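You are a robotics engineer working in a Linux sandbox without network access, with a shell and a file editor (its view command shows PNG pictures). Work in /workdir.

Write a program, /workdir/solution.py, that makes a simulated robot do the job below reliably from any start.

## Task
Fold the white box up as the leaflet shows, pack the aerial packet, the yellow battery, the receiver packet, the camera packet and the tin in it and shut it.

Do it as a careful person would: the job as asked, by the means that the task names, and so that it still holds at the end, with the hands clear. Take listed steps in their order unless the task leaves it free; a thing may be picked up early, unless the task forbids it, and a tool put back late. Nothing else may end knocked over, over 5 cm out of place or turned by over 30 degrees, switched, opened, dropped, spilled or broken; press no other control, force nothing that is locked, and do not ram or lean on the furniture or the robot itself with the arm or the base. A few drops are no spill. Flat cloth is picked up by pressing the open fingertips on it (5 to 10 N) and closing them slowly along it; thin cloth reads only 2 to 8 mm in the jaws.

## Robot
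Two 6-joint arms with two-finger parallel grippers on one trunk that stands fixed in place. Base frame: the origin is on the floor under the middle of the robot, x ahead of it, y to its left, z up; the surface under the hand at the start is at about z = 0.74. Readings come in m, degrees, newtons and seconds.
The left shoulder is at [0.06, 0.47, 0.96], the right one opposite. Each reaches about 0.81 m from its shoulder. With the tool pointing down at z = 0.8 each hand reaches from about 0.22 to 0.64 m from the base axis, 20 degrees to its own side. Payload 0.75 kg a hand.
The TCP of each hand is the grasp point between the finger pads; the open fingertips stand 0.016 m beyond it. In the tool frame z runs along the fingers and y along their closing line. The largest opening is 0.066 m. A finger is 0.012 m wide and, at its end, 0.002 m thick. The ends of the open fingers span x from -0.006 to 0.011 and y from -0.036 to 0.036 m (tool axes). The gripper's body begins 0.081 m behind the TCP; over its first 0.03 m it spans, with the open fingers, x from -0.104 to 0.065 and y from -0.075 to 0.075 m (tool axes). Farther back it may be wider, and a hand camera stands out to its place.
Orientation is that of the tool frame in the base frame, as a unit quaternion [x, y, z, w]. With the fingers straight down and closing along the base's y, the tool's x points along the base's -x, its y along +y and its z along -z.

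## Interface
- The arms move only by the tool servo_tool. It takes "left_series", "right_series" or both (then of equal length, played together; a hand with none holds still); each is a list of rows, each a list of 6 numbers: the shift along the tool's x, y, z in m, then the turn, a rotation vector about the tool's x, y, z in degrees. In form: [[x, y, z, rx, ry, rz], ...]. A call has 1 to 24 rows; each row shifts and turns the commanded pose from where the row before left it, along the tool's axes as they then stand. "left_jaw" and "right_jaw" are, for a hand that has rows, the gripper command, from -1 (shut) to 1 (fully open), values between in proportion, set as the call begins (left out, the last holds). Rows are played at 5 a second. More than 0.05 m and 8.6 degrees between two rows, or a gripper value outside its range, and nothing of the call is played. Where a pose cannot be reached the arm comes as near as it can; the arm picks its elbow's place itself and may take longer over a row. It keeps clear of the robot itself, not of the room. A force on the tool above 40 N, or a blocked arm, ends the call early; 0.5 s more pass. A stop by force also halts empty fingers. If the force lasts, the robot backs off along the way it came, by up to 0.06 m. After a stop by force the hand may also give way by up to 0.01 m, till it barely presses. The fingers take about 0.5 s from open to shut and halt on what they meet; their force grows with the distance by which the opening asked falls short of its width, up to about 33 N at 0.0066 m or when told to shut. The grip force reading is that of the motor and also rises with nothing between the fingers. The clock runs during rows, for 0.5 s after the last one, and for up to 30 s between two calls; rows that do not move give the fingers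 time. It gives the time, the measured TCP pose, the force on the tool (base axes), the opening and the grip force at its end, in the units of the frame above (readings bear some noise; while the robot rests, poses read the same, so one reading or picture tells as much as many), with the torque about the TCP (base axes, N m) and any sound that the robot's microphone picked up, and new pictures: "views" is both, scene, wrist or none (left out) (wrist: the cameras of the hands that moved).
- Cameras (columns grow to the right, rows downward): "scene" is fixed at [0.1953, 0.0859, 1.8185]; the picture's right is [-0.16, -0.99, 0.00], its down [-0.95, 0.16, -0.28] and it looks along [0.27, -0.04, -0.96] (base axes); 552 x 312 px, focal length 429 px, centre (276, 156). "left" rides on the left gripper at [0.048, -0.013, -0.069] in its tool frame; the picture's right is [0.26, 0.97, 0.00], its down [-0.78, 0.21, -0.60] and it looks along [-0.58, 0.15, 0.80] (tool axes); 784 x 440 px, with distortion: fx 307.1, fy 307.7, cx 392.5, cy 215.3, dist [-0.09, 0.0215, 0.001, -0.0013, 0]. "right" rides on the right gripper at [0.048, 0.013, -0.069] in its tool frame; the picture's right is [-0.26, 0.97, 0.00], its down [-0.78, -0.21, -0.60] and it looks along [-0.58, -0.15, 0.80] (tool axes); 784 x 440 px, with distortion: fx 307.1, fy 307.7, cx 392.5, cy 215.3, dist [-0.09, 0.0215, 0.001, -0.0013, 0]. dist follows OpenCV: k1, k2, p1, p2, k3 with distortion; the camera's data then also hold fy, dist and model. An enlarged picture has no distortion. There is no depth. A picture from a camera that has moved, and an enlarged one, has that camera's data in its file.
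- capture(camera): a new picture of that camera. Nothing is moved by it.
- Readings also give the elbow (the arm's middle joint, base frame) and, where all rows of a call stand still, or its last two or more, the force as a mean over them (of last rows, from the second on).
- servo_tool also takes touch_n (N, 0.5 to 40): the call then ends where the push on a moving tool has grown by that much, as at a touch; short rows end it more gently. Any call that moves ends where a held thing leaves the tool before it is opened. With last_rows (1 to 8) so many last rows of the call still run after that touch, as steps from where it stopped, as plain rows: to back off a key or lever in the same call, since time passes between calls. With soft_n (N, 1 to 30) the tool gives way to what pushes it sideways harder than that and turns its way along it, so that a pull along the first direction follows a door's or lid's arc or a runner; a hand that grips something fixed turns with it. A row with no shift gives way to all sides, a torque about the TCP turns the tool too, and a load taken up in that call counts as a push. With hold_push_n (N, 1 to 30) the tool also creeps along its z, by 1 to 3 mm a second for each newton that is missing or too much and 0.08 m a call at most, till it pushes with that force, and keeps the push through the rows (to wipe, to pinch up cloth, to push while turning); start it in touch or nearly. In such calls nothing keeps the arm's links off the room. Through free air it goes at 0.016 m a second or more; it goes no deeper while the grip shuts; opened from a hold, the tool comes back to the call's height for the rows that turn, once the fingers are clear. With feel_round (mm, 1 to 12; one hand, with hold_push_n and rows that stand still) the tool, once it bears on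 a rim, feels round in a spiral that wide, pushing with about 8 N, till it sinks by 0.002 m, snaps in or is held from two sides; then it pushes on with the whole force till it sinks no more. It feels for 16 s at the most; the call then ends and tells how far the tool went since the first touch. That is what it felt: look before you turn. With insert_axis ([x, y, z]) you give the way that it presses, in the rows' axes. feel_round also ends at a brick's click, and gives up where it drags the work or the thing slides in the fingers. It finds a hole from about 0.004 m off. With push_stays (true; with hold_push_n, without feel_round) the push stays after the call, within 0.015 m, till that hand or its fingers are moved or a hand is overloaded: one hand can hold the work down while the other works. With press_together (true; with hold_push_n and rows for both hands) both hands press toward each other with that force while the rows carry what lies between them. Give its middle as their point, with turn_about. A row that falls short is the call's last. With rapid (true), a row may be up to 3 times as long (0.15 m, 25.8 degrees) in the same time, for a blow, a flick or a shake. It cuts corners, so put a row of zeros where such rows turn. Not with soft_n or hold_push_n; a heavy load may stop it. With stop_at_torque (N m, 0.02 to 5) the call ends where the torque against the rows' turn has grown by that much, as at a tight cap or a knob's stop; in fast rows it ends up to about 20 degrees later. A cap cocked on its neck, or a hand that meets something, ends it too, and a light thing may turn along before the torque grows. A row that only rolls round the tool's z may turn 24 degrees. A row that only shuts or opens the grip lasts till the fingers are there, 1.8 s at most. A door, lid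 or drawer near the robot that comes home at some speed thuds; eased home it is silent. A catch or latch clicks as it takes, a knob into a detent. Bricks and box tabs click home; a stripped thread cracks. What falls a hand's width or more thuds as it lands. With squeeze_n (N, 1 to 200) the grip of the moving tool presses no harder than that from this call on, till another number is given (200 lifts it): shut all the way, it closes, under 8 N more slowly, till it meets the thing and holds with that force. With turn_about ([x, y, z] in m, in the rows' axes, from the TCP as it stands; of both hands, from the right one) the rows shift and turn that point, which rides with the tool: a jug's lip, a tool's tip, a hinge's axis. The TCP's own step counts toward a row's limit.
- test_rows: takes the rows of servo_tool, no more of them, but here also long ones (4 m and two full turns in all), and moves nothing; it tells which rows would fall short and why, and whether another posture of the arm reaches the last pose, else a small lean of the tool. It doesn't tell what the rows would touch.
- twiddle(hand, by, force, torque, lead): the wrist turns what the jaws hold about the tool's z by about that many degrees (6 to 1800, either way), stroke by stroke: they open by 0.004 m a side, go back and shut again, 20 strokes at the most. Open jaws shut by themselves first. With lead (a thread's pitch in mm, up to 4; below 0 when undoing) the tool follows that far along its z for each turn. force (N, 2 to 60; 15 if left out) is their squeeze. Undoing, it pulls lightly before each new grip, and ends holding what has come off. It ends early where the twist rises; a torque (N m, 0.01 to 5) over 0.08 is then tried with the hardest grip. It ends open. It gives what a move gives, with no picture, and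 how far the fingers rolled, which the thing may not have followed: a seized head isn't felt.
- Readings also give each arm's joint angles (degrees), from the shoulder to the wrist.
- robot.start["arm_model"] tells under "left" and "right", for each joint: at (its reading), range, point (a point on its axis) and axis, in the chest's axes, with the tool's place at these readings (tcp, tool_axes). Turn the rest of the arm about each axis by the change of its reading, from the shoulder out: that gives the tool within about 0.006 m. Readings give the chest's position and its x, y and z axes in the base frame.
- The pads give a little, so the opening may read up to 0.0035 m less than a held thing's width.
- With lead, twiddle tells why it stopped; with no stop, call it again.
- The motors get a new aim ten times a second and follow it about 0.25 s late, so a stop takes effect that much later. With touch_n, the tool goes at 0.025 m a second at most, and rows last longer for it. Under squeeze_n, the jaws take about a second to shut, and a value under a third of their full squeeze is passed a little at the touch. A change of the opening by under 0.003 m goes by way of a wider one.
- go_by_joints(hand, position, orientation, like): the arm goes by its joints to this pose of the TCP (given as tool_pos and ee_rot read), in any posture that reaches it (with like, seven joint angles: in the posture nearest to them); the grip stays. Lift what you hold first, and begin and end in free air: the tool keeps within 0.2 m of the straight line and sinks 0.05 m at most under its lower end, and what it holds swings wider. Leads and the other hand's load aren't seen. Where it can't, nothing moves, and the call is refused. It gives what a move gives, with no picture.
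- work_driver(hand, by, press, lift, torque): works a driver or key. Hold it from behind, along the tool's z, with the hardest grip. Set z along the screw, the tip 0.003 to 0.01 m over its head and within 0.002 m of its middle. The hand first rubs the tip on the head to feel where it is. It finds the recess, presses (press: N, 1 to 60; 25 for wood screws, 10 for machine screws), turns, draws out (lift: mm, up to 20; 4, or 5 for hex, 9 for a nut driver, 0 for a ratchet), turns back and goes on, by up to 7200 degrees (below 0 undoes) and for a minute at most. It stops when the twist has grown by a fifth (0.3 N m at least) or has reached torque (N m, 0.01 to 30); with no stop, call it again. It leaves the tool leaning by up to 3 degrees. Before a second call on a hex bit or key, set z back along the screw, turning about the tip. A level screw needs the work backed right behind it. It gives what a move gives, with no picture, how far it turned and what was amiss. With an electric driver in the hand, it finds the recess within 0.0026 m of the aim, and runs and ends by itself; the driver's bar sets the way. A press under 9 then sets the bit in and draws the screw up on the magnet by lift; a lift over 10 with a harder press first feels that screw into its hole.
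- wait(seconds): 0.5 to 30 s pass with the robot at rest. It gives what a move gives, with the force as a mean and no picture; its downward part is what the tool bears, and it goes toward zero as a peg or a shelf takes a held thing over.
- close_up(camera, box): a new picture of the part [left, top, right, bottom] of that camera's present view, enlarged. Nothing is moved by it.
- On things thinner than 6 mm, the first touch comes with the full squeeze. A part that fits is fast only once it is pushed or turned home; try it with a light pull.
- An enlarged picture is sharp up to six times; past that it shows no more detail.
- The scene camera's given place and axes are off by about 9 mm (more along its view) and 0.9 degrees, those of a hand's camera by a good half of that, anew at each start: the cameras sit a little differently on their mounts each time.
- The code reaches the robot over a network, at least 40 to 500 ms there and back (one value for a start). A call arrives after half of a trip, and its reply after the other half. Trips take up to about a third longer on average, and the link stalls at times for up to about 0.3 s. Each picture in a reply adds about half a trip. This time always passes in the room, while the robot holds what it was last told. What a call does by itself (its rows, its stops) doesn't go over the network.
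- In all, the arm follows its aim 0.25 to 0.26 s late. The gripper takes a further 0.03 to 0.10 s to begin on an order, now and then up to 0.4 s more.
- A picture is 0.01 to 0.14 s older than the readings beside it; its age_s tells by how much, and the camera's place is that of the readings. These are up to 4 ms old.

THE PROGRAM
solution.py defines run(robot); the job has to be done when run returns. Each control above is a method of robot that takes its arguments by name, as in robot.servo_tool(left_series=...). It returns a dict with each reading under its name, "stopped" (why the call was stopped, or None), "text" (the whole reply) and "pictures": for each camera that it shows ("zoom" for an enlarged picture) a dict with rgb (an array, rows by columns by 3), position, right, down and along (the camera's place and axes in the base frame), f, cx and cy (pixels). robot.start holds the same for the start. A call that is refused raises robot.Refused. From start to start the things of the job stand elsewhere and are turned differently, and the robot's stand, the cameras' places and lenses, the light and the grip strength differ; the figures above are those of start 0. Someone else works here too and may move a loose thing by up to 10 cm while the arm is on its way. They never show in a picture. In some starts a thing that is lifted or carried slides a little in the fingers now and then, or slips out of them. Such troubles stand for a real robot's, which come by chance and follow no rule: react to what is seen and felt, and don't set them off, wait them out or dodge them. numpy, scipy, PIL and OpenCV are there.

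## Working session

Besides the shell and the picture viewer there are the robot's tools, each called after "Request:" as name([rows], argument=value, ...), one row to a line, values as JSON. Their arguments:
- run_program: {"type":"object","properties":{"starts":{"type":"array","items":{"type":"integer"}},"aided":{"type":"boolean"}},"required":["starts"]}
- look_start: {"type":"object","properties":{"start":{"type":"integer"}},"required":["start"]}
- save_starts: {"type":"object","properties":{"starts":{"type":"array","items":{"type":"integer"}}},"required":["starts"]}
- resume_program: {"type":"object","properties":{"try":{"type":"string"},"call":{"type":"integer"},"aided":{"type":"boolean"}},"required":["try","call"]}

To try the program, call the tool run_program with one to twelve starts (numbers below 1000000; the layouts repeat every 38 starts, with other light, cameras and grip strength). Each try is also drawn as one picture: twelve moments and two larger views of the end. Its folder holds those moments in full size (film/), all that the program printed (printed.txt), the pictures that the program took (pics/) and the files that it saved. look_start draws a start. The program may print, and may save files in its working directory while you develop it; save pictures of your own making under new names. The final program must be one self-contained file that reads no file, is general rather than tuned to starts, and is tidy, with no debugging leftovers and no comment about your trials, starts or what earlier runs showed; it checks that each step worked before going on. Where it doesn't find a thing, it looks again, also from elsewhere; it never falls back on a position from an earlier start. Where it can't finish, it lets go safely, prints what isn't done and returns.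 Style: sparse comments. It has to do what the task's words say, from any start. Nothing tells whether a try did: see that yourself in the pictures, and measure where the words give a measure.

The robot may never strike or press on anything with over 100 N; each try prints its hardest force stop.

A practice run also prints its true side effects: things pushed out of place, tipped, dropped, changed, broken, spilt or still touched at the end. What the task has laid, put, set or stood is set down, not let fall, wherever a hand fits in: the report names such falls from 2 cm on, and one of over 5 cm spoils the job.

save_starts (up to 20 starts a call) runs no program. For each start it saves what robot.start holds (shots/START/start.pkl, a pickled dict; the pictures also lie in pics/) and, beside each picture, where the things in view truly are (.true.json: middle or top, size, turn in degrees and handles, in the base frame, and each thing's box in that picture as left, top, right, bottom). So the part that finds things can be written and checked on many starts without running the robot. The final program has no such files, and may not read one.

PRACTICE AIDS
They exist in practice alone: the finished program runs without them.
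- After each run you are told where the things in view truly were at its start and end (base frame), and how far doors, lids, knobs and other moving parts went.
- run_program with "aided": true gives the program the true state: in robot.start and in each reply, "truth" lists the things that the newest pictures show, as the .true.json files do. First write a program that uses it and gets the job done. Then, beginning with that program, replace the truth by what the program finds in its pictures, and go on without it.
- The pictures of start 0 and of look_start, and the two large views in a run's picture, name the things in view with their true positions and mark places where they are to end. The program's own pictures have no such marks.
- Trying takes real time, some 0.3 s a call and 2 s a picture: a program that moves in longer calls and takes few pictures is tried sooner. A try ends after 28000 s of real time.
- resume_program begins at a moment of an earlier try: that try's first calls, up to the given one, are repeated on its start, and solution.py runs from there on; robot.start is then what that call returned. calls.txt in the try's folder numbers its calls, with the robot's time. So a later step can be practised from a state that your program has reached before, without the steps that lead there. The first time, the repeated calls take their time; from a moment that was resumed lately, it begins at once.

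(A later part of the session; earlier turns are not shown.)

```bash
cd /workdir; ls; wc -l *.py; cat cfg.py; cat mk.sh; cat lg.sh
```

```text
__pycache__
box.py
cal
cfg.py
ck
core.py
cs.py
dev.py
ed.py
extra.json
eye.py
fold.py
go.sh
hand.py
lg.sh
main.py
mk.sh
mock.py
mont.py
off.py
old
pack.py
pics
pr.py
pr.sh
rl.py
runs
sd.py
shots
solution.py
start0
t3.py
t4.py
t5.py
t6.py
t7.py
t8.py
v
    53 box.py
     1 cfg.py
   341 core.py
    27 cs.py
   149 dev.py
     4 ed.py
   500 eye.py
   381 fold.py
   334 hand.py
    94 main.py
   104 mock.py
    15 mont.py
    23 off.py
   261 pack.py
     8 pr.py
    17 rl.py
    16 sd.py
  2106 solution.py
    19 t3.py
    15 t4.py
    21 t5.py
     9 t6.py
    22 t7.py
    21 t8.py
  4541 total
CFG.update(stop=None,true_angles=False)
#!/bin/bash
# joins the modules (and any further files) into solution.py
cd /workdir
cat core.py box.py eye.py hand.py fold.py pack.py main.py "$@" | grep -v -E '^from (core|box|eye|hand|fold|pack|main|dev) import' > solution.py; python3 -m py_compile solution.py
#!/bin/bash
# lg.sh RUN FROM TO [names regex to keep]: part of a log
awk -v a=$2 -v b=$3 '$1>=a && $1<=b' runs/$1/log.txt | python3 -c "
import sys,re
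keep=sys.argv[1]
for l in sys.stdin:
    l=re.sub(r'\b([A-Za-z]+)=(-?\d+)(?=\s)',lambda m:m.group(0) if re.fullmatch(keep,m.group(1)) or 'accept' in l or 'survey ' in l else '',l)
    l=re.sub(r' raw(\d+)',lambda m:' raw'+m.group(1) if int(m.group(1))>27 else '',l)
    if len(sys.argv)>2: l=re.sub(r'([lr]) \[[-0-9 ]*\] w0 F(\[[-0-9 ]*\])',r'\1\2',l)
    print(re.sub(' +',' ',l.strip())[:170])
" "${4:-.*}" $5
```

```bash
cd /workdir; cat core.py box.py
```

```text
import itertools
import math
import numpy as np
import cv2
from scipy.optimize import least_squares
from scipy.spatial.transform import Rotation

TABLE = 0.74
SIGN = {'left': -1.0, 'right': 1.0}
SHOULDER = {'left': np.array([0.06, 0.47, 0.96]), 'right': np.array([0.06, -0.47, 0.96])}
LIMITS = np.array([[-175, 175], [-104, 70], [2, 178], [-175, 175], [-105, 126], [-175, 175]], float)
UPPER, FORE, WRIST = np.array([0.0595, 0.0, 0.3]), 0.3, 0.1997
TIP = np.array([0.003, 0.0, 0.016])
OPEN = 66


class Trouble(Exception):
    pass


# ---------------------------------------------------------------- geometry

def sin(a):
    return math.sin(math.radians(a))


def cos(a):
    return math.cos(math.radians(a))


def ry(a):
    return np.array([[cos(a), 0, sin(a)], [0, 1, 0], [-sin(a), 0, cos(a)]])


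def rz(a):
    return np.array([[cos(a), -sin(a), 0], [sin(a), cos(a), 0], [0, 0, 1]])


def rexp(v):
    return cv2.Rodrigues(np.asarray(v, float))[0]


def rlog(R):
    return Rotation.from_matrix(R).as_rotvec()


def unit(v):
    v = np.asarray(v, float)
    return v / np.linalg.norm(v)


def wrap(a):
    return (a + 180) % 360 - 180


def azimuth(v):
    return math.degrees(math.atan2(v[1], v[0]))


def frame(z, x):
    z = unit(z)
    x = unit(x - z * np.dot(x, z))
    return np.column_stack([x, np.cross(z, x), z])


def pointing(toward, tilt):
    """A tool that points down and, by tilt, toward an azimuth; it closes across that, with its camera below."""
    return rz(toward) @ ry(180 - tilt)


def links(side, q):
    s = SIGN[side]
    R = rz(s * q[0]) @ ry(q[1])
    elbow = SHOULDER[side] + R @ UPPER
    R = R @ ry(q[2])
    wrist = elbow + FORE * R[:, 2]
    R = R @ rz(s * q[3]) @ ry(q[4]) @ rz(s * q[5])
    return elbow, wrist, wrist + WRIST * R[:, 2], R


def forward(side, q):
    return links(side, q)[2:]


def inverse(side, pose, near=None):
    p, R = pose[:2]
    s = SIGN[side]
    w = p - WRIST * R[:, 2] - SHOULDER[side]
    a, off = math.hypot(UPPER[0], UPPER[2]), math.atan2(UPPER[0], UPPER[2])
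    d = np.linalg.norm(w)
    if d > a + FORE - 0.002 or d < 0.1:
        return None
    q0 = math.degrees(math.atan2(w[1], w[0]))
    q1 = math.degrees(math.atan2(math.hypot(w[0], w[1]), w[2]) - math.acos((d * d + a * a - FORE ** 2) / (2 * a * d)) - off)
    q2 = math.degrees(math.acos((d * d - a * a - FORE ** 2) / (2 * a * FORE)) + off)
    M = (rz(q0) @ ry(q1 + q2)).T @ R
    q3 = math.degrees(math.atan2(M[1, 2], M[0, 2]))
    q4 = math.degrees(math.acos(min(1.0, max(-1.0, M[2, 2]))))
    q5 = math.degrees(math.atan2(M[2, 1], -M[2, 0]))
    q = np.array([s * q0, q1, q2, s * q3, q4, s * q5])
    if near is None:
        return q
    both = [q, q * [1, 1, 1, 1, -1, 1] + [0, 0, 0, 180, 0, 180]]
    both = [near + wrap(c - near) for c in both]
    return min(both, key=lambda c: abs(c - near)[3:].sum())


def jacobian(side, q):
    p, R = forward(side, q)
    J = np.zeros((6, 6))
    for i, e in enumerate(np.eye(6)):
        p1, R1 = forward(side, q + 0.01 * e)
        J[:, i] = np.r_[p1 - p, rlog(R1 @ R.T)] / math.radians(0.01)
    return J


def blend(a, b, t):
    return a[0] + t * (b[0] - a[0]), a[1] @ rexp(t * rlog(a[1].T @ b[1]))


def gap(a, b):
    return np.linalg.norm(a[0] - b[0]), math.degrees(np.linalg.norm(rlog(a[1].T @ b[1])))


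def hull(side, pose, width):
    """Balls (x, y, z, radius) that cover a hand and its forearm."""
    balls = [(0, y, -0.098, 0.03) for y in (-0.046, 0, 0.046)]
    balls += [(-0.076, 0, -0.105, 0.033), (-0.04, 0, -0.11, 0.026), (0.05, 0.013 * SIGN[side], -0.075, 0.018),
              (0, 0, -0.14, 0.042), (0, 0, -0.2, 0.05)]
    for s in (-1, 1):
        balls += [(0.002, s * (width / 2 + y), z, r) for y, z, r in
                  ((0.001, 0.011, 0.006), (0.002, -0.002, 0.008), (0.004, -0.02, 0.011), (0.007, -0.045, 0.016), (0.009, -0.07, 0.021))]
    balls = np.array(balls)
    balls[:, :3] = balls[:, :3] @ pose[1].T + pose[0]
    q = inverse(side, pose)
    if q is None:
        return balls
    elbow, wrist = links(side, q)[:2]
    return np.vstack([balls] + [np.r_[wrist + t * (elbow - wrist), 0.045] for t in (0.2, 0.4, 0.6)])


def clearance(a, b):
    return (np.linalg.norm(a[:, None, :3] - b[None, :, :3], axis=2) - a[:, None, 3] - b[None, :, 3]).min()


# ---------------------------------------------------------------- arms

REST = {side: (np.array([0.36, -0.27 * s, 0.95]), np.diag([-1.0, 1, -1])) for side, s in SIGN.items()}


class Arm:
    """One arm: its readings, its commanded pose and a model of the give and play in its joints."""

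    STIFFNESS = np.array([140.0, 265.0, 230.0, 40.0, 54.0, 20.0])
    FRICTION = np.array([0.5, 4.0, 1.8, 0.15, 0.2, 0.2])

    def __init__(self, side, reading):
        self.side = side
        self.offset, self.heading = np.zeros(6), np.zeros(6)
        self.read(reading)
        self.halt()

    def read(self, r):
        s = self.side
        self.told = np.array(r[s + '_tool_pos']), Rotation.from_quat(r[s + '_ee_rot']).as_matrix()
        self.joints = np.delete(np.array(r[s + '_joint angles'], float), 2)
        self.force, self.moment = np.array(r[s + '_ft_force']), np.array(r[s + '_moment'])
        self.width = r[s + '_width']

    @property
    def q(self):
        return self.joints + self.offset

    @property
    def pose(self):
        return forward(self.side, self.q)

    def halt(self):
        self.command, self.goal, self.load = self.told, self.pose, np.zeros(3)

    def correct(self, offset):
        """Takes on new joint offsets; the goal stays the place that the arm was sent to."""
        q = inverse(self.side, self.goal, self.q)
        self.goal = forward(self.side, (self.q if q is None else q) + offset - self.offset)
        self.offset = offset

    def levers(self, q, point=TIP):
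        """The joints' torques for each newton at a point of the tool."""
        J = jacobian(self.side, q)
        return J[:3].T + np.cross(J[3:].T, forward(self.side, q)[1] @ point)

    def feel(self, point=TIP):
        """The force on a point of the tool, trusting most the joints that have least friction."""
        torques = jacobian(self.side, self.joints).T @ np.r_[self.force, self.moment]
        return np.linalg.lstsq(self.levers(self.joints, point) / self.FRICTION[:, None], torques / self.FRICTION, rcond=None)[0]

    def lag(self, q, heading):
        """Where the joints come to rest relative to their command."""
        elbow, wrist, tcp, _ = links(self.side, q)
        out = rz(SIGN[self.side] * q[0])[:, 0]
        r1, r2, r3 = (elbow - SHOULDER[self.side]) @ out, (wrist - elbow) @ out, (tcp - wrist) @ out
        load1, load2 = 2.07 * r1 + 1.26 * r2 + 0.44 * r3, 1.26 * r2 + 0.44 * r3
        rising = np.array([-0.13, 0.6 * load1 - 0.3, -0.2, 0, -0.2, 0])
        falling = np.array([0.2, 3.2 * load1 - 0.3, 0.15 + 1.5 * load2, 0, 0.2, 0])
        lag = np.where(heading > 0, rising, np.where(heading < 0, falling, (rising + falling) / 2))
        if abs(q[4]) < 10:
            lag[4] = 0
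        return lag

    def aim(self, q, heading, load=None):
        give = 0 if load is None else np.degrees(self.levers(q) @ load / self.STIFFNESS)
        return forward(self.side, q - self.offset - self.lag(q, heading) + give)

    def anchor(self):
        """After a move through free air the readings tell where the command stands."""
        self.command = self.aim(self.q, self.heading)

    def commands(self, steps):
        """For each wanted pose and push: a command that takes up the play (or None), and the command that gets there."""
        last = inverse(self.side, self.goal, self.q)
        last = self.q if last is None else last
        out, q = [], last if self.load.any() else self.q
        for p, R, load in steps:
            want = inverse(self.side, (p, R), last)
            if want is None:
                raise Trouble('a pose is out of reach')
            moves = abs(want - q) > 0.08
            heading = np.where(moves, np.sign(want - q), self.heading)
            turned = (heading != self.heading)[1:3].any()
            out.append((self.aim(last, heading, self.load) if turned else None, self.aim(want, heading, load)))
            q, last, self.heading, self.load = np.where(moves, want, q), want, heading, load
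        return out


class Rig:
    """Both arms behind one move call."""

    def __init__(self, robot):
        self.robot = robot
        self.arms = {s: Arm(s, robot.start) for s in SIGN}
        self.clicks = 0

    def take(self, reply):
        for arm in self.arms.values():
            arm.read(reply)
        self.clicks += sum(line.count('click') for line in reply['text'].split('\n') if 'heard' in line)
        return reply

    def other(self, arm):
        return next(a for a in self.arms.values() if a is not arm)

    def halt(self):
        for arm in self.arms.values():
            arm.halt()

    def wait(self, seconds):
        self.take(self.robot.wait(seconds=seconds))

    def jump(self, arm, pose):
        q = inverse(arm.side, pose)
        if q is None:
            raise Trouble('a pose is out of reach')
        aim = arm.aim(q, np.zeros(6))
        try:
            reply = self.take(self.robot.go_by_joints(hand=arm.side, position=aim[0].tolist(), like=np.insert(q, 2, 0).tolist(),
                                                      orientation=Rotation.from_matrix(aim[1]).as_quat().tolist()))
        except self.robot.Refused:
            stop = self.move({arm: [forward(arm.side, between) for between in np.linspace(arm.q, q, 12)[1:]]})
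            if stop:
                raise Trouble(stop) from None
            return
        if reply['stopped']:
            self.halt()
            raise Trouble(reply['stopped'])
        arm.command, arm.goal, arm.heading, arm.load = aim, pose[:2], np.zeros(6), np.zeros(3)

    def room(self, arm, poses):
        """The least distance from the other hand on a way by joints through these poses."""
        other = self.other(arm)
        still = hull(other.side, other.pose, other.width)
        stops = [arm.q] + [inverse(arm.side, pose) for pose in poses]
        if any(q is None for q in stops):
            return -1
        return min(clearance(hull(arm.side, forward(arm.side, q), arm.width), still)
                   for a, b in zip(stops, stops[1:]) for q in np.linspace(a, b, 12))

    def travel(self, arm, pose):
        """Goes through free air to a pose, round the other hand if need be."""
        aside = np.array([0, -0.13 * SIGN[arm.side], 0.03])
        out, back = (arm.goal[0] + aside, arm.goal[1]), (pose[0] + aside, pose[1])
        ways = [[pose], [out, back, pose], [out, REST[arm.side], back, pose], [REST[arm.side], pose]]
        enough = min(0.025, self.room(arm, [arm.pose]), -1 if inverse(arm.side, pose) is None else self.apart(arm, pose)) - 0.003
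        for stop in next((w for w in ways if self.room(arm, w) >= enough), max(ways, key=lambda w: self.room(arm, w))):
            self.jump(arm, stop)

    def apart(self, arm, pose):
        other = self.other(arm)
        return clearance(hull(arm.side, pose, arm.width), hull(other.side, other.pose, other.width))

    def move(self, paths, step=0.035, turn=7.0, jaws=None, rest=0, free=True, **options):
        """Leads each arm through its poses, which may end with a force to exert. Returns why it was stopped, or None."""
        paths = {a: [(*p, np.zeros(3))[:3] for p in (path if isinstance(path, list) else [path])] for a, path in paths.items()}
        fine = {a: [] for a in paths}
        at = {a: (*a.goal, a.load) for a in paths}
        for k in range(max(len(p) for p in paths.values())):
            to = {a: p[min(k, len(p) - 1)] for a, p in paths.items()}
            sizes = [np.r_[gap(at[a], to[a]), np.linalg.norm(to[a][2] - at[a][2])] / (step, turn, 5) for a in paths]
            n = max(1, math.ceil(np.max(sizes) - 1e-6))
            for a in paths:
                fine[a] += [(*blend(at[a], to[a], t), (1 - t) * at[a][2] + t * to[a][2]) for t in np.arange(1, n + 1) / n]
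            at = to
        planned = {a: a.commands(fine[a]) for a in paths}
        series = {a: [a.command] for a in paths}
        for k in range(len(next(iter(fine.values())))):
            if any(planned[a][k][0] is not None for a in paths):
                self.extend(series, {a: planned[a][k][0] or series[a][-1] for a in paths})
            self.extend(series, {a: planned[a][k][1] for a in paths})
        rows = {a: [[float(v) for v in np.r_[u[1].T @ (w[0] - u[0]), np.degrees(rlog(u[1].T @ w[1]))]]
                    for u, w in zip(s, s[1:])] + [[0.0] * 6] * rest for a, s in series.items()}
        for a, width in (jaws or {}).items():
            options[a.side + '_jaw'] = float(np.clip(2 * width / OPEN - 1, -1, 1))
        for i in range(0, len(next(iter(rows.values()))), 24):
            chunk = {a.side + '_series': r[i:i + 24] for a, r in rows.items()}
            reply = self.take(self.robot.servo_tool(**chunk, **options))
            short = 'out of reach' in reply['text']
            if reply['stopped'] or short:
                for a in self.arms.values() if reply['stopped'] else paths:
                    a.halt()
                return reply['stopped'] or [line for line in reply['text'].split('\n') if 'out of reach' in line][0]
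        for a in paths:
            a.command, a.goal = series[a][-1], at[a][:2]
            if free and not a.load.any():
                a.anchor()
        return None

    @staticmethod
    def extend(series, to):
        n = max(1, *(math.ceil(max(np.divide(gap(s[-1], to[a]), (0.049, 8.4)))) for a, s in series.items()))
        for a, s in series.items():
            last = s[-1]
            s += [blend(last, to[a], (i + 1) / n) for i in range(n)]
from core import *

# ---------------------------------------------------------------- the box
# Its frame: origin under the middle of the floor, y toward the lid, z up; millimetres.

CARD = 3.0
X, Y, Z = np.eye(3)


def both(half):
    return half + [(-x, y) for x, y in half[::-1]]


def blank():
    """Each panel: its parent, a point of its crease, its outward direction and its outline in the flat."""
    panels = {
        'floor': (None, None, None, both([(101.5, -81.7), (101.5, 81.6)])),
        'front': ('floor', (0, -81.7), -Y, both([(103.1, -81.7), (103.1, -129.6)])),
        'rim': ('front', (0, -129.6), -Y, both([(99, -129.6), (98.6, -136.5)])),
        'inner': ('rim', (0, -136.5), -Y, both([(98.6, -136.5), (96, -182.7), (73.4, -182.7), (71.5, -185.6),
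                                                (40.5, -185.6), (38.7, -182.7)])),
        'back': ('floor', (0, 81.6), Y, both([(101.9, 81.6), (101.9, 129.6)])),
        'lid': ('back', (0, 129.6), Y, both([(97.9, 129.6), (97.9, 282.6)])),
        'flap': ('lid', (0, 282.6), Y, both([(92.7, 282.6), (80.8, 322.8)]))}
    for s, name in ((-1, 'near'), (1, 'far')):
        for part, parent, crease, out, outline in (
                ('side', 'floor', (101.5, 0), s * X, [(101.5, -78.3), (149.7, -78.3), (149.7, 78.3), (101.5, 78.3)]),
                ('front ear', name + ' side', (0, -78.3), -Y,
                 [(105.1, -78.3), (105.1, -138.4), (138, -138.4), (147.8, -118.5), (147.8, -78.3)]),
                ('back ear', name + ' side', (0, 78.3), Y,
                 [(105.1, 78.3), (105.1, 133.7), (138, 133.7), (147.8, 113.6), (147.8, 78.3)]),
                ('wing', 'lid', (97.1, 0), s * X, [(97.1, 136.6), (105.6, 138), (113.1, 142.6), (120.8, 151.2),
                                                  (129.1, 164.1), (137.4, 180.1), (137.4, 260.8), (97.1, 276.6)])):
            panels[name + ' ' + part] = (parent, (s * crease[0], crease[1]), out, [(s * x, y) for x, y in outline])
    return panels


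PANELS = blank()


def spin(axis, angle):
    return rexp(unit(axis) * math.radians(angle))


def panel_frame(name, angles):
    """Turn and shift that take a panel from the flat blank to its folded place."""
    parent, crease, out, _ = PANELS[name]
    if parent is None:
        return np.eye(3), np.zeros(3)
    R, p = panel_frame(parent, angles)
    Q = spin(np.cross(out, Z), angles[name])
    pivot = np.array([*crease, CARD / 2])
    return R @ Q, p + R @ (pivot - Q @ pivot)
```

```bash
cd /workdir; cat hand.py main.py
```

```text
from eye import *

# ---------------------------------------------------------------- the hands at the box

def shovel(out, lean, tilt, along):
    """A tool that closes across an edge; it leans outward by lean and points along the edge by tilt."""
    return spin(np.cross(Z, out), lean) @ pointing(azimuth(along), tilt)


def within_reach(side, pose, bend=38):
    q = inverse(side, pose)
    return q is not None and q[2] > bend and (q > LIMITS[:, 0] + 4).all() and (q < LIMITS[:, 1] - 4).all()


def drawn_in(side, pose):
    """The pose, or the nearest one toward the shoulder that the arm reaches."""
    inward = unit((SHOULDER[side] - pose[0]) * [1, 1, 0])
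    poses = ((pose[0] + d * inward, pose[1]) for d in np.arange(0, 0.2, 0.005))
    return next((p for p in poses if within_reach(side, p)), pose)


def choices(ranges):
    return [dict(zip(ranges, values)) for values in itertools.product(*ranges.values())]


class Bench:
    """Both hands at work. Places (mm), turns and forces are in the box frame unless called base."""

    def __init__(self, robot):
        self.rig = Rig(robot)
        self.world = World(self.rig)
        self.holder, self.held, self.wanted, self.down = None, None, 0, 0
        self.leaflet, self.nearest = np.zeros((0, 2)), 240

    def arm(self, end):
        """The arm at the lid's end (1) or at the front end (-1)."""
        return self.rig.arms['left' if end * self.world.mirror[1, 1] > 0 else 'right']

    def other(self, arm):
        return self.rig.other(arm)

    def corner(self, R, facing, width):
        """In the tool frame: the shut fingertips, or the lowest corner of the pad that faces this way."""
        if facing is None:
            return TIP
        side = -np.sign(R[:, 1] @ self.world.R @ facing)
        return TIP + [0.005 * np.clip(-10 * R[2, 0], -1, 1), side * width / 2000, 0]

    def pose(self, point, R, facing=None, width=OPEN, load=(0, 0, 0)):
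        R = self.world.R @ R @ self.world.mirror
        return self.world.to_base(point) / 1000 - R @ self.corner(R, facing, width), R, self.world.R @ load

    def where(self, arm, facing=None):
        p, R = arm.pose
        return self.world.to_box(1000 * (p + R @ self.corner(R, facing, 1000 * arm.width)))

    def felt(self, arm):
        return arm.feel() @ self.world.R

    def move(self, paths, brace=None, **options):
        """A move, while the holding hand pushes sideways by brace. Card that leaves the jaws is no reason to stop."""
        paths = {a: path if isinstance(path, list) else [path] for a, path in paths.items()}
        for _ in range(10):
            if self.holder:
                load = self.world.R @ ((0, 0, 0) if brace is None else brace) - self.down * Z
                paths[self.holder] = [(*self.held, load)]
            stop = self.rig.move(paths, **options)
            if stop is None:
                missing = self.wanted - self.holder.feel()[2] if self.holder else 0
                self.down = np.clip(self.down + 0.6 * missing * (not -5 < missing < 3), 5, 40)
                return
            self.nearest += 5 * ('body' in stop)
            if 'left the tool' not in stop:
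                break
            paths = {a: path[int(np.argmin([gap(a.pose, p)[0] for p in path])):] for a, path in paths.items()}
        raise Trouble(stop)

    def press(self, paths, **options):
        self.move(paths, **{'step': 0.008, 'free': False, **options})

    def rise(self, arm, height=130):
        short = TABLE + height / 1000 - arm.goal[0][2]
        if short > 0.01:
            self.move({arm: drawn_in(arm.side, (arm.goal[0] + short * Z, arm.goal[1]))})

    def travel(self, arm, pose, width=None):
        self.rise(arm, 100)
        if self.rig.apart(arm, pose) < 0.01 and not self.holder:
            self.park(self.other(arm))
        self.rig.travel(arm, pose)
        if width is not None and abs(1000 * arm.width - width) > 2:
            self.move({arm: pose}, jaws={arm: width}, rest=2)

    def park(self, *arms):
        for arm in arms:
            if arm is self.holder:
                self.let_go()
            if gap(arm.goal, REST[arm.side])[0] > 0.01:
                self.travel(arm, REST[arm.side])

    def hold(self, arm, point, R, force=22):
        """Holds the box down with shut fingertips."""
        self.wanted = force
        if self.holder is not arm or np.linalg.norm(self.where(arm)[:2] - point) > 9:
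            self.park(self.other(arm))
            self.let_go()
            self.travel(arm, self.pose([*point, 120], R), 0)
            self.move({arm: [self.pose([*point, z], R) for z in (40, 11)]}, step=0.02)
            self.holder, self.held, self.down = arm, self.pose([*point, 5], R)[:2], 0.55 * force
        for _ in range(7):
            self.press({})
            if arm.feel()[2] > force - 3:
                return
        raise Trouble('the card was not felt under the holding hand')

    def let_go(self):
        if self.holder:
            arm, up = self.holder, (self.held[0] + 0.1 * Z, self.held[1])
            if self.rig.apart(arm, up) < 0.06:
                self.park(self.other(arm))
            self.holder = None
            self.move({arm: [self.held, up]}, step=0.02)

    def retreat(self):
        """Takes both hands off whatever they touch, backward along the fingers and up; the holding hand last."""
        for arm in sorted(self.rig.arms.values(), key=lambda a: a is self.holder):
            p, R = arm.pose
            if p[2] < TABLE + 0.12:
                self.rig.move({arm: (p, R)}, jaws={arm: 1000 * arm.width + 10 * (arm is not self.holder)}, rest=2, squeeze_n=200)
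                back = p - 0.04 * R[:, 2]
                way = back, np.r_[back[:2], max(back[2], TABLE + 0.14)]
                self.rig.move({arm: [drawn_in(arm.side, (point, R)) for point in way]}, step=0.015)
        self.holder = None

    def attempt(self, action):
        """Whether the action ran through; if not, the hands are taken off."""
        try:
            action()
            return True
        except Trouble as trouble:
            print('Trying again:', trouble)
            self.retreat()
            self.world.loosen(5, 2)
            return False

    def insist(self, action):
        if not (self.attempt(action) or self.attempt(action)):
            action()

    # ------------------------------------------------------------ looking

    def shoot(self, arm):
        self.rig.wait(0.6)
        view = View(self.rig.robot.capture(camera=arm.side)['pictures'][arm.side], arm)
        other = self.other(arm)
        view.balls = hull(other.side, other.pose, other.width)
        view.mask_fingers(self.world.mounts.get(arm.side) or given_mount(arm.side))
        return view

    def gaze(self, arm, target, distance, turn, sight=21):
        """The pose from which a point (base frame) shows above the open fingers; turn(more) leans more to reach farther."""
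        eye = (self.world.mounts.get(arm.side) or given_mount(arm.side))[0]
        for more in range(0, 40, 4):
            R = turn(more)
            pose = (target - R @ (eye + distance * ry(-sight) @ Z)) / 1000, R
            if within_reach(arm.side, pose):
                return pose
        raise Trouble('no place to look from')

    def bearing(self, arm, point):
        return azimuth(point / 1000 - SHOULDER[arm.side])

    def wide_view(self, arm, target):
        inward = SIGN[arm.side] * X
        self.travel(arm, self.gaze(arm, np.r_[target, 1000 * TABLE], 430, lambda more: spin(inward, 4 + more) @ pointing(0, -14)), OPEN)
        return self.shoot(arm)

    def top_view(self, end, target, distance=240):
        arm, toward = self.arm(end), azimuth(self.world.R @ Y * -end)
        self.travel(arm, self.gaze(arm, self.world.to_base(target), distance, lambda more: pointing(toward, more), 15), OPEN)
        return self.shoot(arm)

    def track(self, view, options=None, moved=(2, 0.7), share=0):
        """Updates the box's place, and picks among options for its angles, from a picture; False if it does not fit."""
        self.world.loosen(*moved)
        fit = self.world.scan(view, options) if options else self.world.fit(view)
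        if not fit.good or fit.share < share:
            return False
        self.world.accept(fit)
        return True

    def look(self, arm, options=None):
        if not self.track(self.shoot(arm), options):
            raise Trouble('the box is not where it was')

    def find_box(self, arm, mirrors=None):
        """Searches the table for the box; returns the picture that showed it."""
        world = self.world
        self.park(self.other(arm))
        for x, y in ((400, 0), (340, 90), (460, 40)):
            view = self.wide_view(arm, (x, -y * SIGN[arm.side]))
            self.adjust_camera(view)
            fits, before = [], (world.state.copy(), world.cover.copy())
            for mirror in mirrors or [world.mirror]:
                world.mirror = mirror
                place = world.search(view)
                world.state[12:] = place
                world.loosen(60, 20)
                fits.append((world.fit(view, guess=world.in_box(world.camera(view), place)), mirror, place))
                world.state, world.cover = before[0].copy(), before[1].copy()
            fit, world.mirror, place = max(fits, key=lambda c: c[0].count * c[0].share)
            if fit.good and fit.count > 50:
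                world.state[12:] = place
                world.accept(fit)
                return view
        raise Trouble('the box was not found')

    def adjust_camera(self, view):
        """Learns the table's colour and, from the clearest picture of the fingers, how the camera sits."""
        world = self.world
        if view.side not in world.tints:
            world.tints[view.side], world.clearest[view.side] = view.table_colour(), 0
            world.mounts[view.side] = given_mount(view.side)
        clearness, mount = find_mount(view)
        if clearness > world.clearest[view.side]:
            world.clearest[view.side], world.mounts[view.side] = clearness, mount

    def calibrate(self):
        """Finds the flat blank and the leaflet, and learns from them where the hands truly are."""
        world, arms, wide = self.world, list(self.rig.arms.values()), []
        self.move({arm: arm.goal for arm in arms}, jaws=dict.fromkeys(arms, OPEN), rest=2)
        for arm in arms[::-1]:
            state, cover = world.state.copy(), world.cover.copy()
            views = [self.find_box(arm, None if wide else [np.diag([1.0, m, 1]) for m in (1, -1)])]
            end = 1 if arm is self.arm(1) else -1
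            for across, height, tilt in ((0, 150, 8), (-45, 80, 20), (50, 70, 10)):
                point = np.array([across, 60 + 125 * end, height], float)
                point += max(0, 300 - world.to_base(point)[0]) * X
                self.travel(arm, drawn_in(arm.side, self.pose(point, pointing(-90 * end, tilt))))
                views.append(self.shoot(arm))
                self.adjust_camera(views[-1])
                if not self.track(views[-1], moved=(0, 0)):
                    views = [self.find_box(arm)]
            if world.clearest[arm.side] < 36:
                raise Trouble('the fingers do not show in their camera')
            # With the camera's seat settled, the pictures are fitted anew.
            guesses = [world.in_box(world.camera(view), world.place) for view in views]
            world.state[:12], world.cover = state[:12], cover
            if wide and np.linalg.norm(world.place - state[12:]) < 30:
                world.state[12:] = state[12:]
            else:
                world.loosen(60, 20)
            for fit in (world.fit(view, guess=guess) for view, guess in zip(views, guesses)):
                if fit.good:
                    world.accept(fit)
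            wide.append(views[0])
        self.leaflet = np.vstack([world.leaflet_foot(view) for view in wide])

    def survey(self, end, target, options=None, share=0.4):
        """Measures the box's place, and the angles of some creases, from above."""
        if any(self.track(self.top_view(end, target, distance), options, (3, 1), share) for distance in (240, 300)):
            return
        self.attempt(lambda: self.find_box(self.arm(end)))
        if not self.track(self.top_view(end, target, 270), options, (3, 1)):
            raise Trouble('the folds could not be made out')

    # ------------------------------------------------------------ sliding the box

    def home(self, x=398):
        return np.array([x, -67 * self.world.mirror[1, 1], 0])

    def room_behind(self, points, margin):
        """How far from the robot the box may lie before these points of it come near the leaflet."""
        points = np.asarray(points, float)[:, :2] @ self.world.mirror[:2, :2] + self.home(0)[:2]
        apart = self.leaflet[:, None] - points
        return apart[..., 0][abs(apart[..., 1]) < margin + 10].min(initial=1000) - margin

    def station(self, near, far, along=(0, 0), ease=0):
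        """Has the box lie square and where the fingers can work from -near to far across it, at these places along it."""
        card = np.vstack([np.linspace(shape, np.roll(shape, 1, 0), 8).reshape(-1, 3) for shape in outlines(self.world.angles).values()])
        work = [(far, y) for y in np.linspace(*along, 12)]
        most = min(558 - far, 420, self.room_behind(work, 28), self.room_behind(card, 5))
        least = min(self.nearest + near, most - 12)
        goal = self.home(np.clip(398, least + 6, most - 6))
        for attempt in range(7):
            x, y, yaw = self.world.place
            slack = ease + max(0, attempt - 3)
            if least - 2 * slack <= x <= most + 2 * slack and abs(y - goal[1]) < 11 + 2 * slack and abs(yaw) < 3 + slack:
                return
            self.slide(goal)
        raise Trouble('the box could not be slid into place')

    def free_spot(self):
        """A bare place on the floor of the box."""
        world = self.world
        taken = np.vstack([world.to_box(thing.edges())[:, :2] for thing in world.things.values()])
        spots = np.array([(x, y) for x in range(-40, 41, 2) for y in range(-30, 1, 5)])
        room = np.linalg.norm((spots[:, None] - taken) * [1, 0.7], axis=2).min(1)
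        room[[any(thing.covers(world.to_base([*spot, 0])) for thing in world.things.values()) for spot in spots]] = 0
        return spots[(np.minimum(room, 20) - 0.03 * abs(spots - [0, -15]).sum(1)).argmax()]

    def slide(self, goal):
        """Drags the box by two fingertips, as far apart as its flat parts allow."""
        world, spots = self.world, {}
        self.let_go()
        for end, y, wide in ((1, *((302, 55) if world.angles['flap'] < 6 else (245, 45))), (-1, -160, 65)):
            arm = self.arm(end)
            point = np.array([np.clip(385 - world.to_base([0, y, 0])[0], -wide, wide), y, 0])
            spots[arm] = point, pointing(self.bearing(arm, world.to_base(point)), 10)
        if world.angles['front'] > 6:
            spots[self.arm(-1)] = np.r_[self.free_spot(), 0], pointing(azimuth(world.R @ -Y), -20)

        def poses(place, height, pushes):
            turn = rz(place[2]) @ world.mirror
            return {arm: ((np.r_[place[:2], 1000 * TABLE + height] + turn @ point) / 1000 - R @ TIP, R, -pushes[arm] * Z)
                    for arm, (point, R) in spots.items()}

        start, pushes = world.place.copy(), dict.fromkeys(spots, 0.0)
        for arm, pose in poses(start, 100, pushes).items():
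            self.travel(arm, pose, 0)
        self.move(poses(start, 12, pushes), step=0.02)
        pushes = dict.fromkeys(spots, 6.0)
        world.loosen(*(0.15 * np.array([np.linalg.norm((goal - start) * [1, 1, 3]), abs(goal - start)[2]]) + [4, 1]))
        for t in np.linspace(0, 1, 2 + int(np.linalg.norm((goal - start) * [1, 1, 4]) / 15)):
            world.state[12:] = start + t * (goal - start)
            self.press(poses(world.place, 4, pushes), step=0.006)
            for arm in spots:
                pushes[arm] = np.clip(pushes[arm] + 0.5 * (12 - arm.feel()[2]), 5, 16)
            if max(np.linalg.norm(arm.force) for arm in spots) > 30:
                break
        self.move(poses(world.place, 100, dict.fromkeys(spots, 0.0)), step=0.02)
        self.park(self.arm(1))
        if not self.track(self.top_view(-1, [0, -60, 0], 280), share=0.45):
            self.find_box(self.arm(-1))
from pack import *

# ---------------------------------------------------------------- the job

class Job:
    def __init__(self, robot):
        self.bench = Bench(robot)
        self.packer = Packer(self.bench)
        self.angles = self.bench.world.angles

    def ensure(self, done, act, measure, tries=4):
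        """Acts and measures till the result is there."""
        for attempt in range(tries):
            if done():
                return
            self.bench.attempt(lambda: act(attempt))
            self.bench.insist(measure)
        if not done():
            raise Trouble('it would not stay')

    def find(self):
        self.bench.insist(self.bench.calibrate)
        self.bench.insist(lambda: self.packer.search(SLOTS))

    def measure_side(self, s):
        side, ears = SIDES[s] + ' side', [f'{SIDES[s]} {end} ear' for end in ENDS.values()]
        options = choices({side: range(0, 100, 4)})
        if max(self.angles[ear] for ear in ears) < 20:
            options = [{**option, **dict.fromkeys(ears, ear * (option[side] > 60))} for option in options for ear in (-4, -14, -26)]
        self.bench.survey(-1, [45 * s, -30, 40], options)

    def sides(self):
        for s, side in SIDES.items():
            self.ensure(lambda: self.angles[side + ' side'] > 70, lambda _: fold_side(self.bench, s), lambda: self.measure_side(s))

    def ears(self):
        for end in (-1, 1):
            for s, side in SIDES.items():
                name = f'{side} {ENDS[end]} ear'
                options = choices({side + ' side': range(62, 95, 4), name: range(-90, 160, 6)})
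                self.ensure(lambda: self.angles[name] > 74, lambda attempt: fold_ear(self.bench, s, end, 16 - 3 * attempt),
                            lambda: self.bench.survey(end, [45 * s, 70 * end, 30], options))

    def front(self):
        for s, side in SIDES.items():
            self.ensure(lambda: self.angles[side + ' side'] > 78, lambda _: fold_side(self.bench, s, 92, None), lambda: self.measure_side(s))
        options = [dict(front=a, rim=min(b, 45), inner=max(0, b - 45)) for a in range(0, 70, 6) for b in range(0, 130, 12)]
        options += [dict(front=90, rim=80, inner=b) for b in range(20, 101, 10)]

        def locked():
            return self.angles['front'] > 84 and self.angles['rim'] + self.angles['inner'] > 168

        # Once both tabs were heard to click home, only the box's place is left to measure.
        self.ensure(locked, lambda _: Roll(self.bench).run(), lambda: self.bench.survey(-1, [0, -55, 30], None if locked() else options), 6)

    def wings(self):
        for s, side in SIDES.items():
            name = side + ' wing'
            self.ensure(lambda: self.angles[name] > 82, lambda attempt: fold_wing(self.bench, s, 150 + 3 * attempt),
                        lambda: self.bench.survey(1, [40 * s, 220, 30], choices({name: range(0, 116, 4)})))

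    def flap(self):
        self.ensure(lambda: self.angles['flap'] > 42, lambda _: fold_flap(self.bench),
                    lambda: self.bench.survey(1, [0, 260, 20], choices({'flap': range(0, 100, 4)})))

    def lid(self):
        def measure():
            self.bench.survey(-1, [0, -20, 50], options, 0.3)

        lid = Lid(self.bench)
        options = [dict(back=a, lid=b, flap=88 if a + b > 160 else 48) for a in range(0, 91, 6) for b in range(0, 97, 6)]
        self.ensure(lambda: self.angles['back'] > 16, lambda _: lid.lift(), measure)
        self.ensure(lambda: self.angles['back'] + self.angles['lid'] > 172, lambda _: lid.shut(), measure)

    def steps(self):
        return [('find the blank and the things', self.find), ('make room for the folding', self.packer.clear),
                ('fold the sides up', self.sides), ('turn the ears in', self.ears), ('lock the front wall', self.front),
                ('fold the wings up', self.wings), ('fold the flap up', self.flap), ('pack the things', self.packer.pack),
                ('shut the lid', self.lid)]


def run(robot):
    job = Job(robot)
    steps = job.steps()
    try:
        while steps:
            steps[0][1]()
            steps.pop(0)
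        print('The box is folded, packed and shut.')
    except Exception as error:
        print(f'Stopped ({error}). Not done:', ', '.join(what for what, _ in steps))
    job.bench.retreat()
    for arm in job.bench.rig.arms.values():
        job.bench.attempt(lambda: job.bench.park(arm))
```

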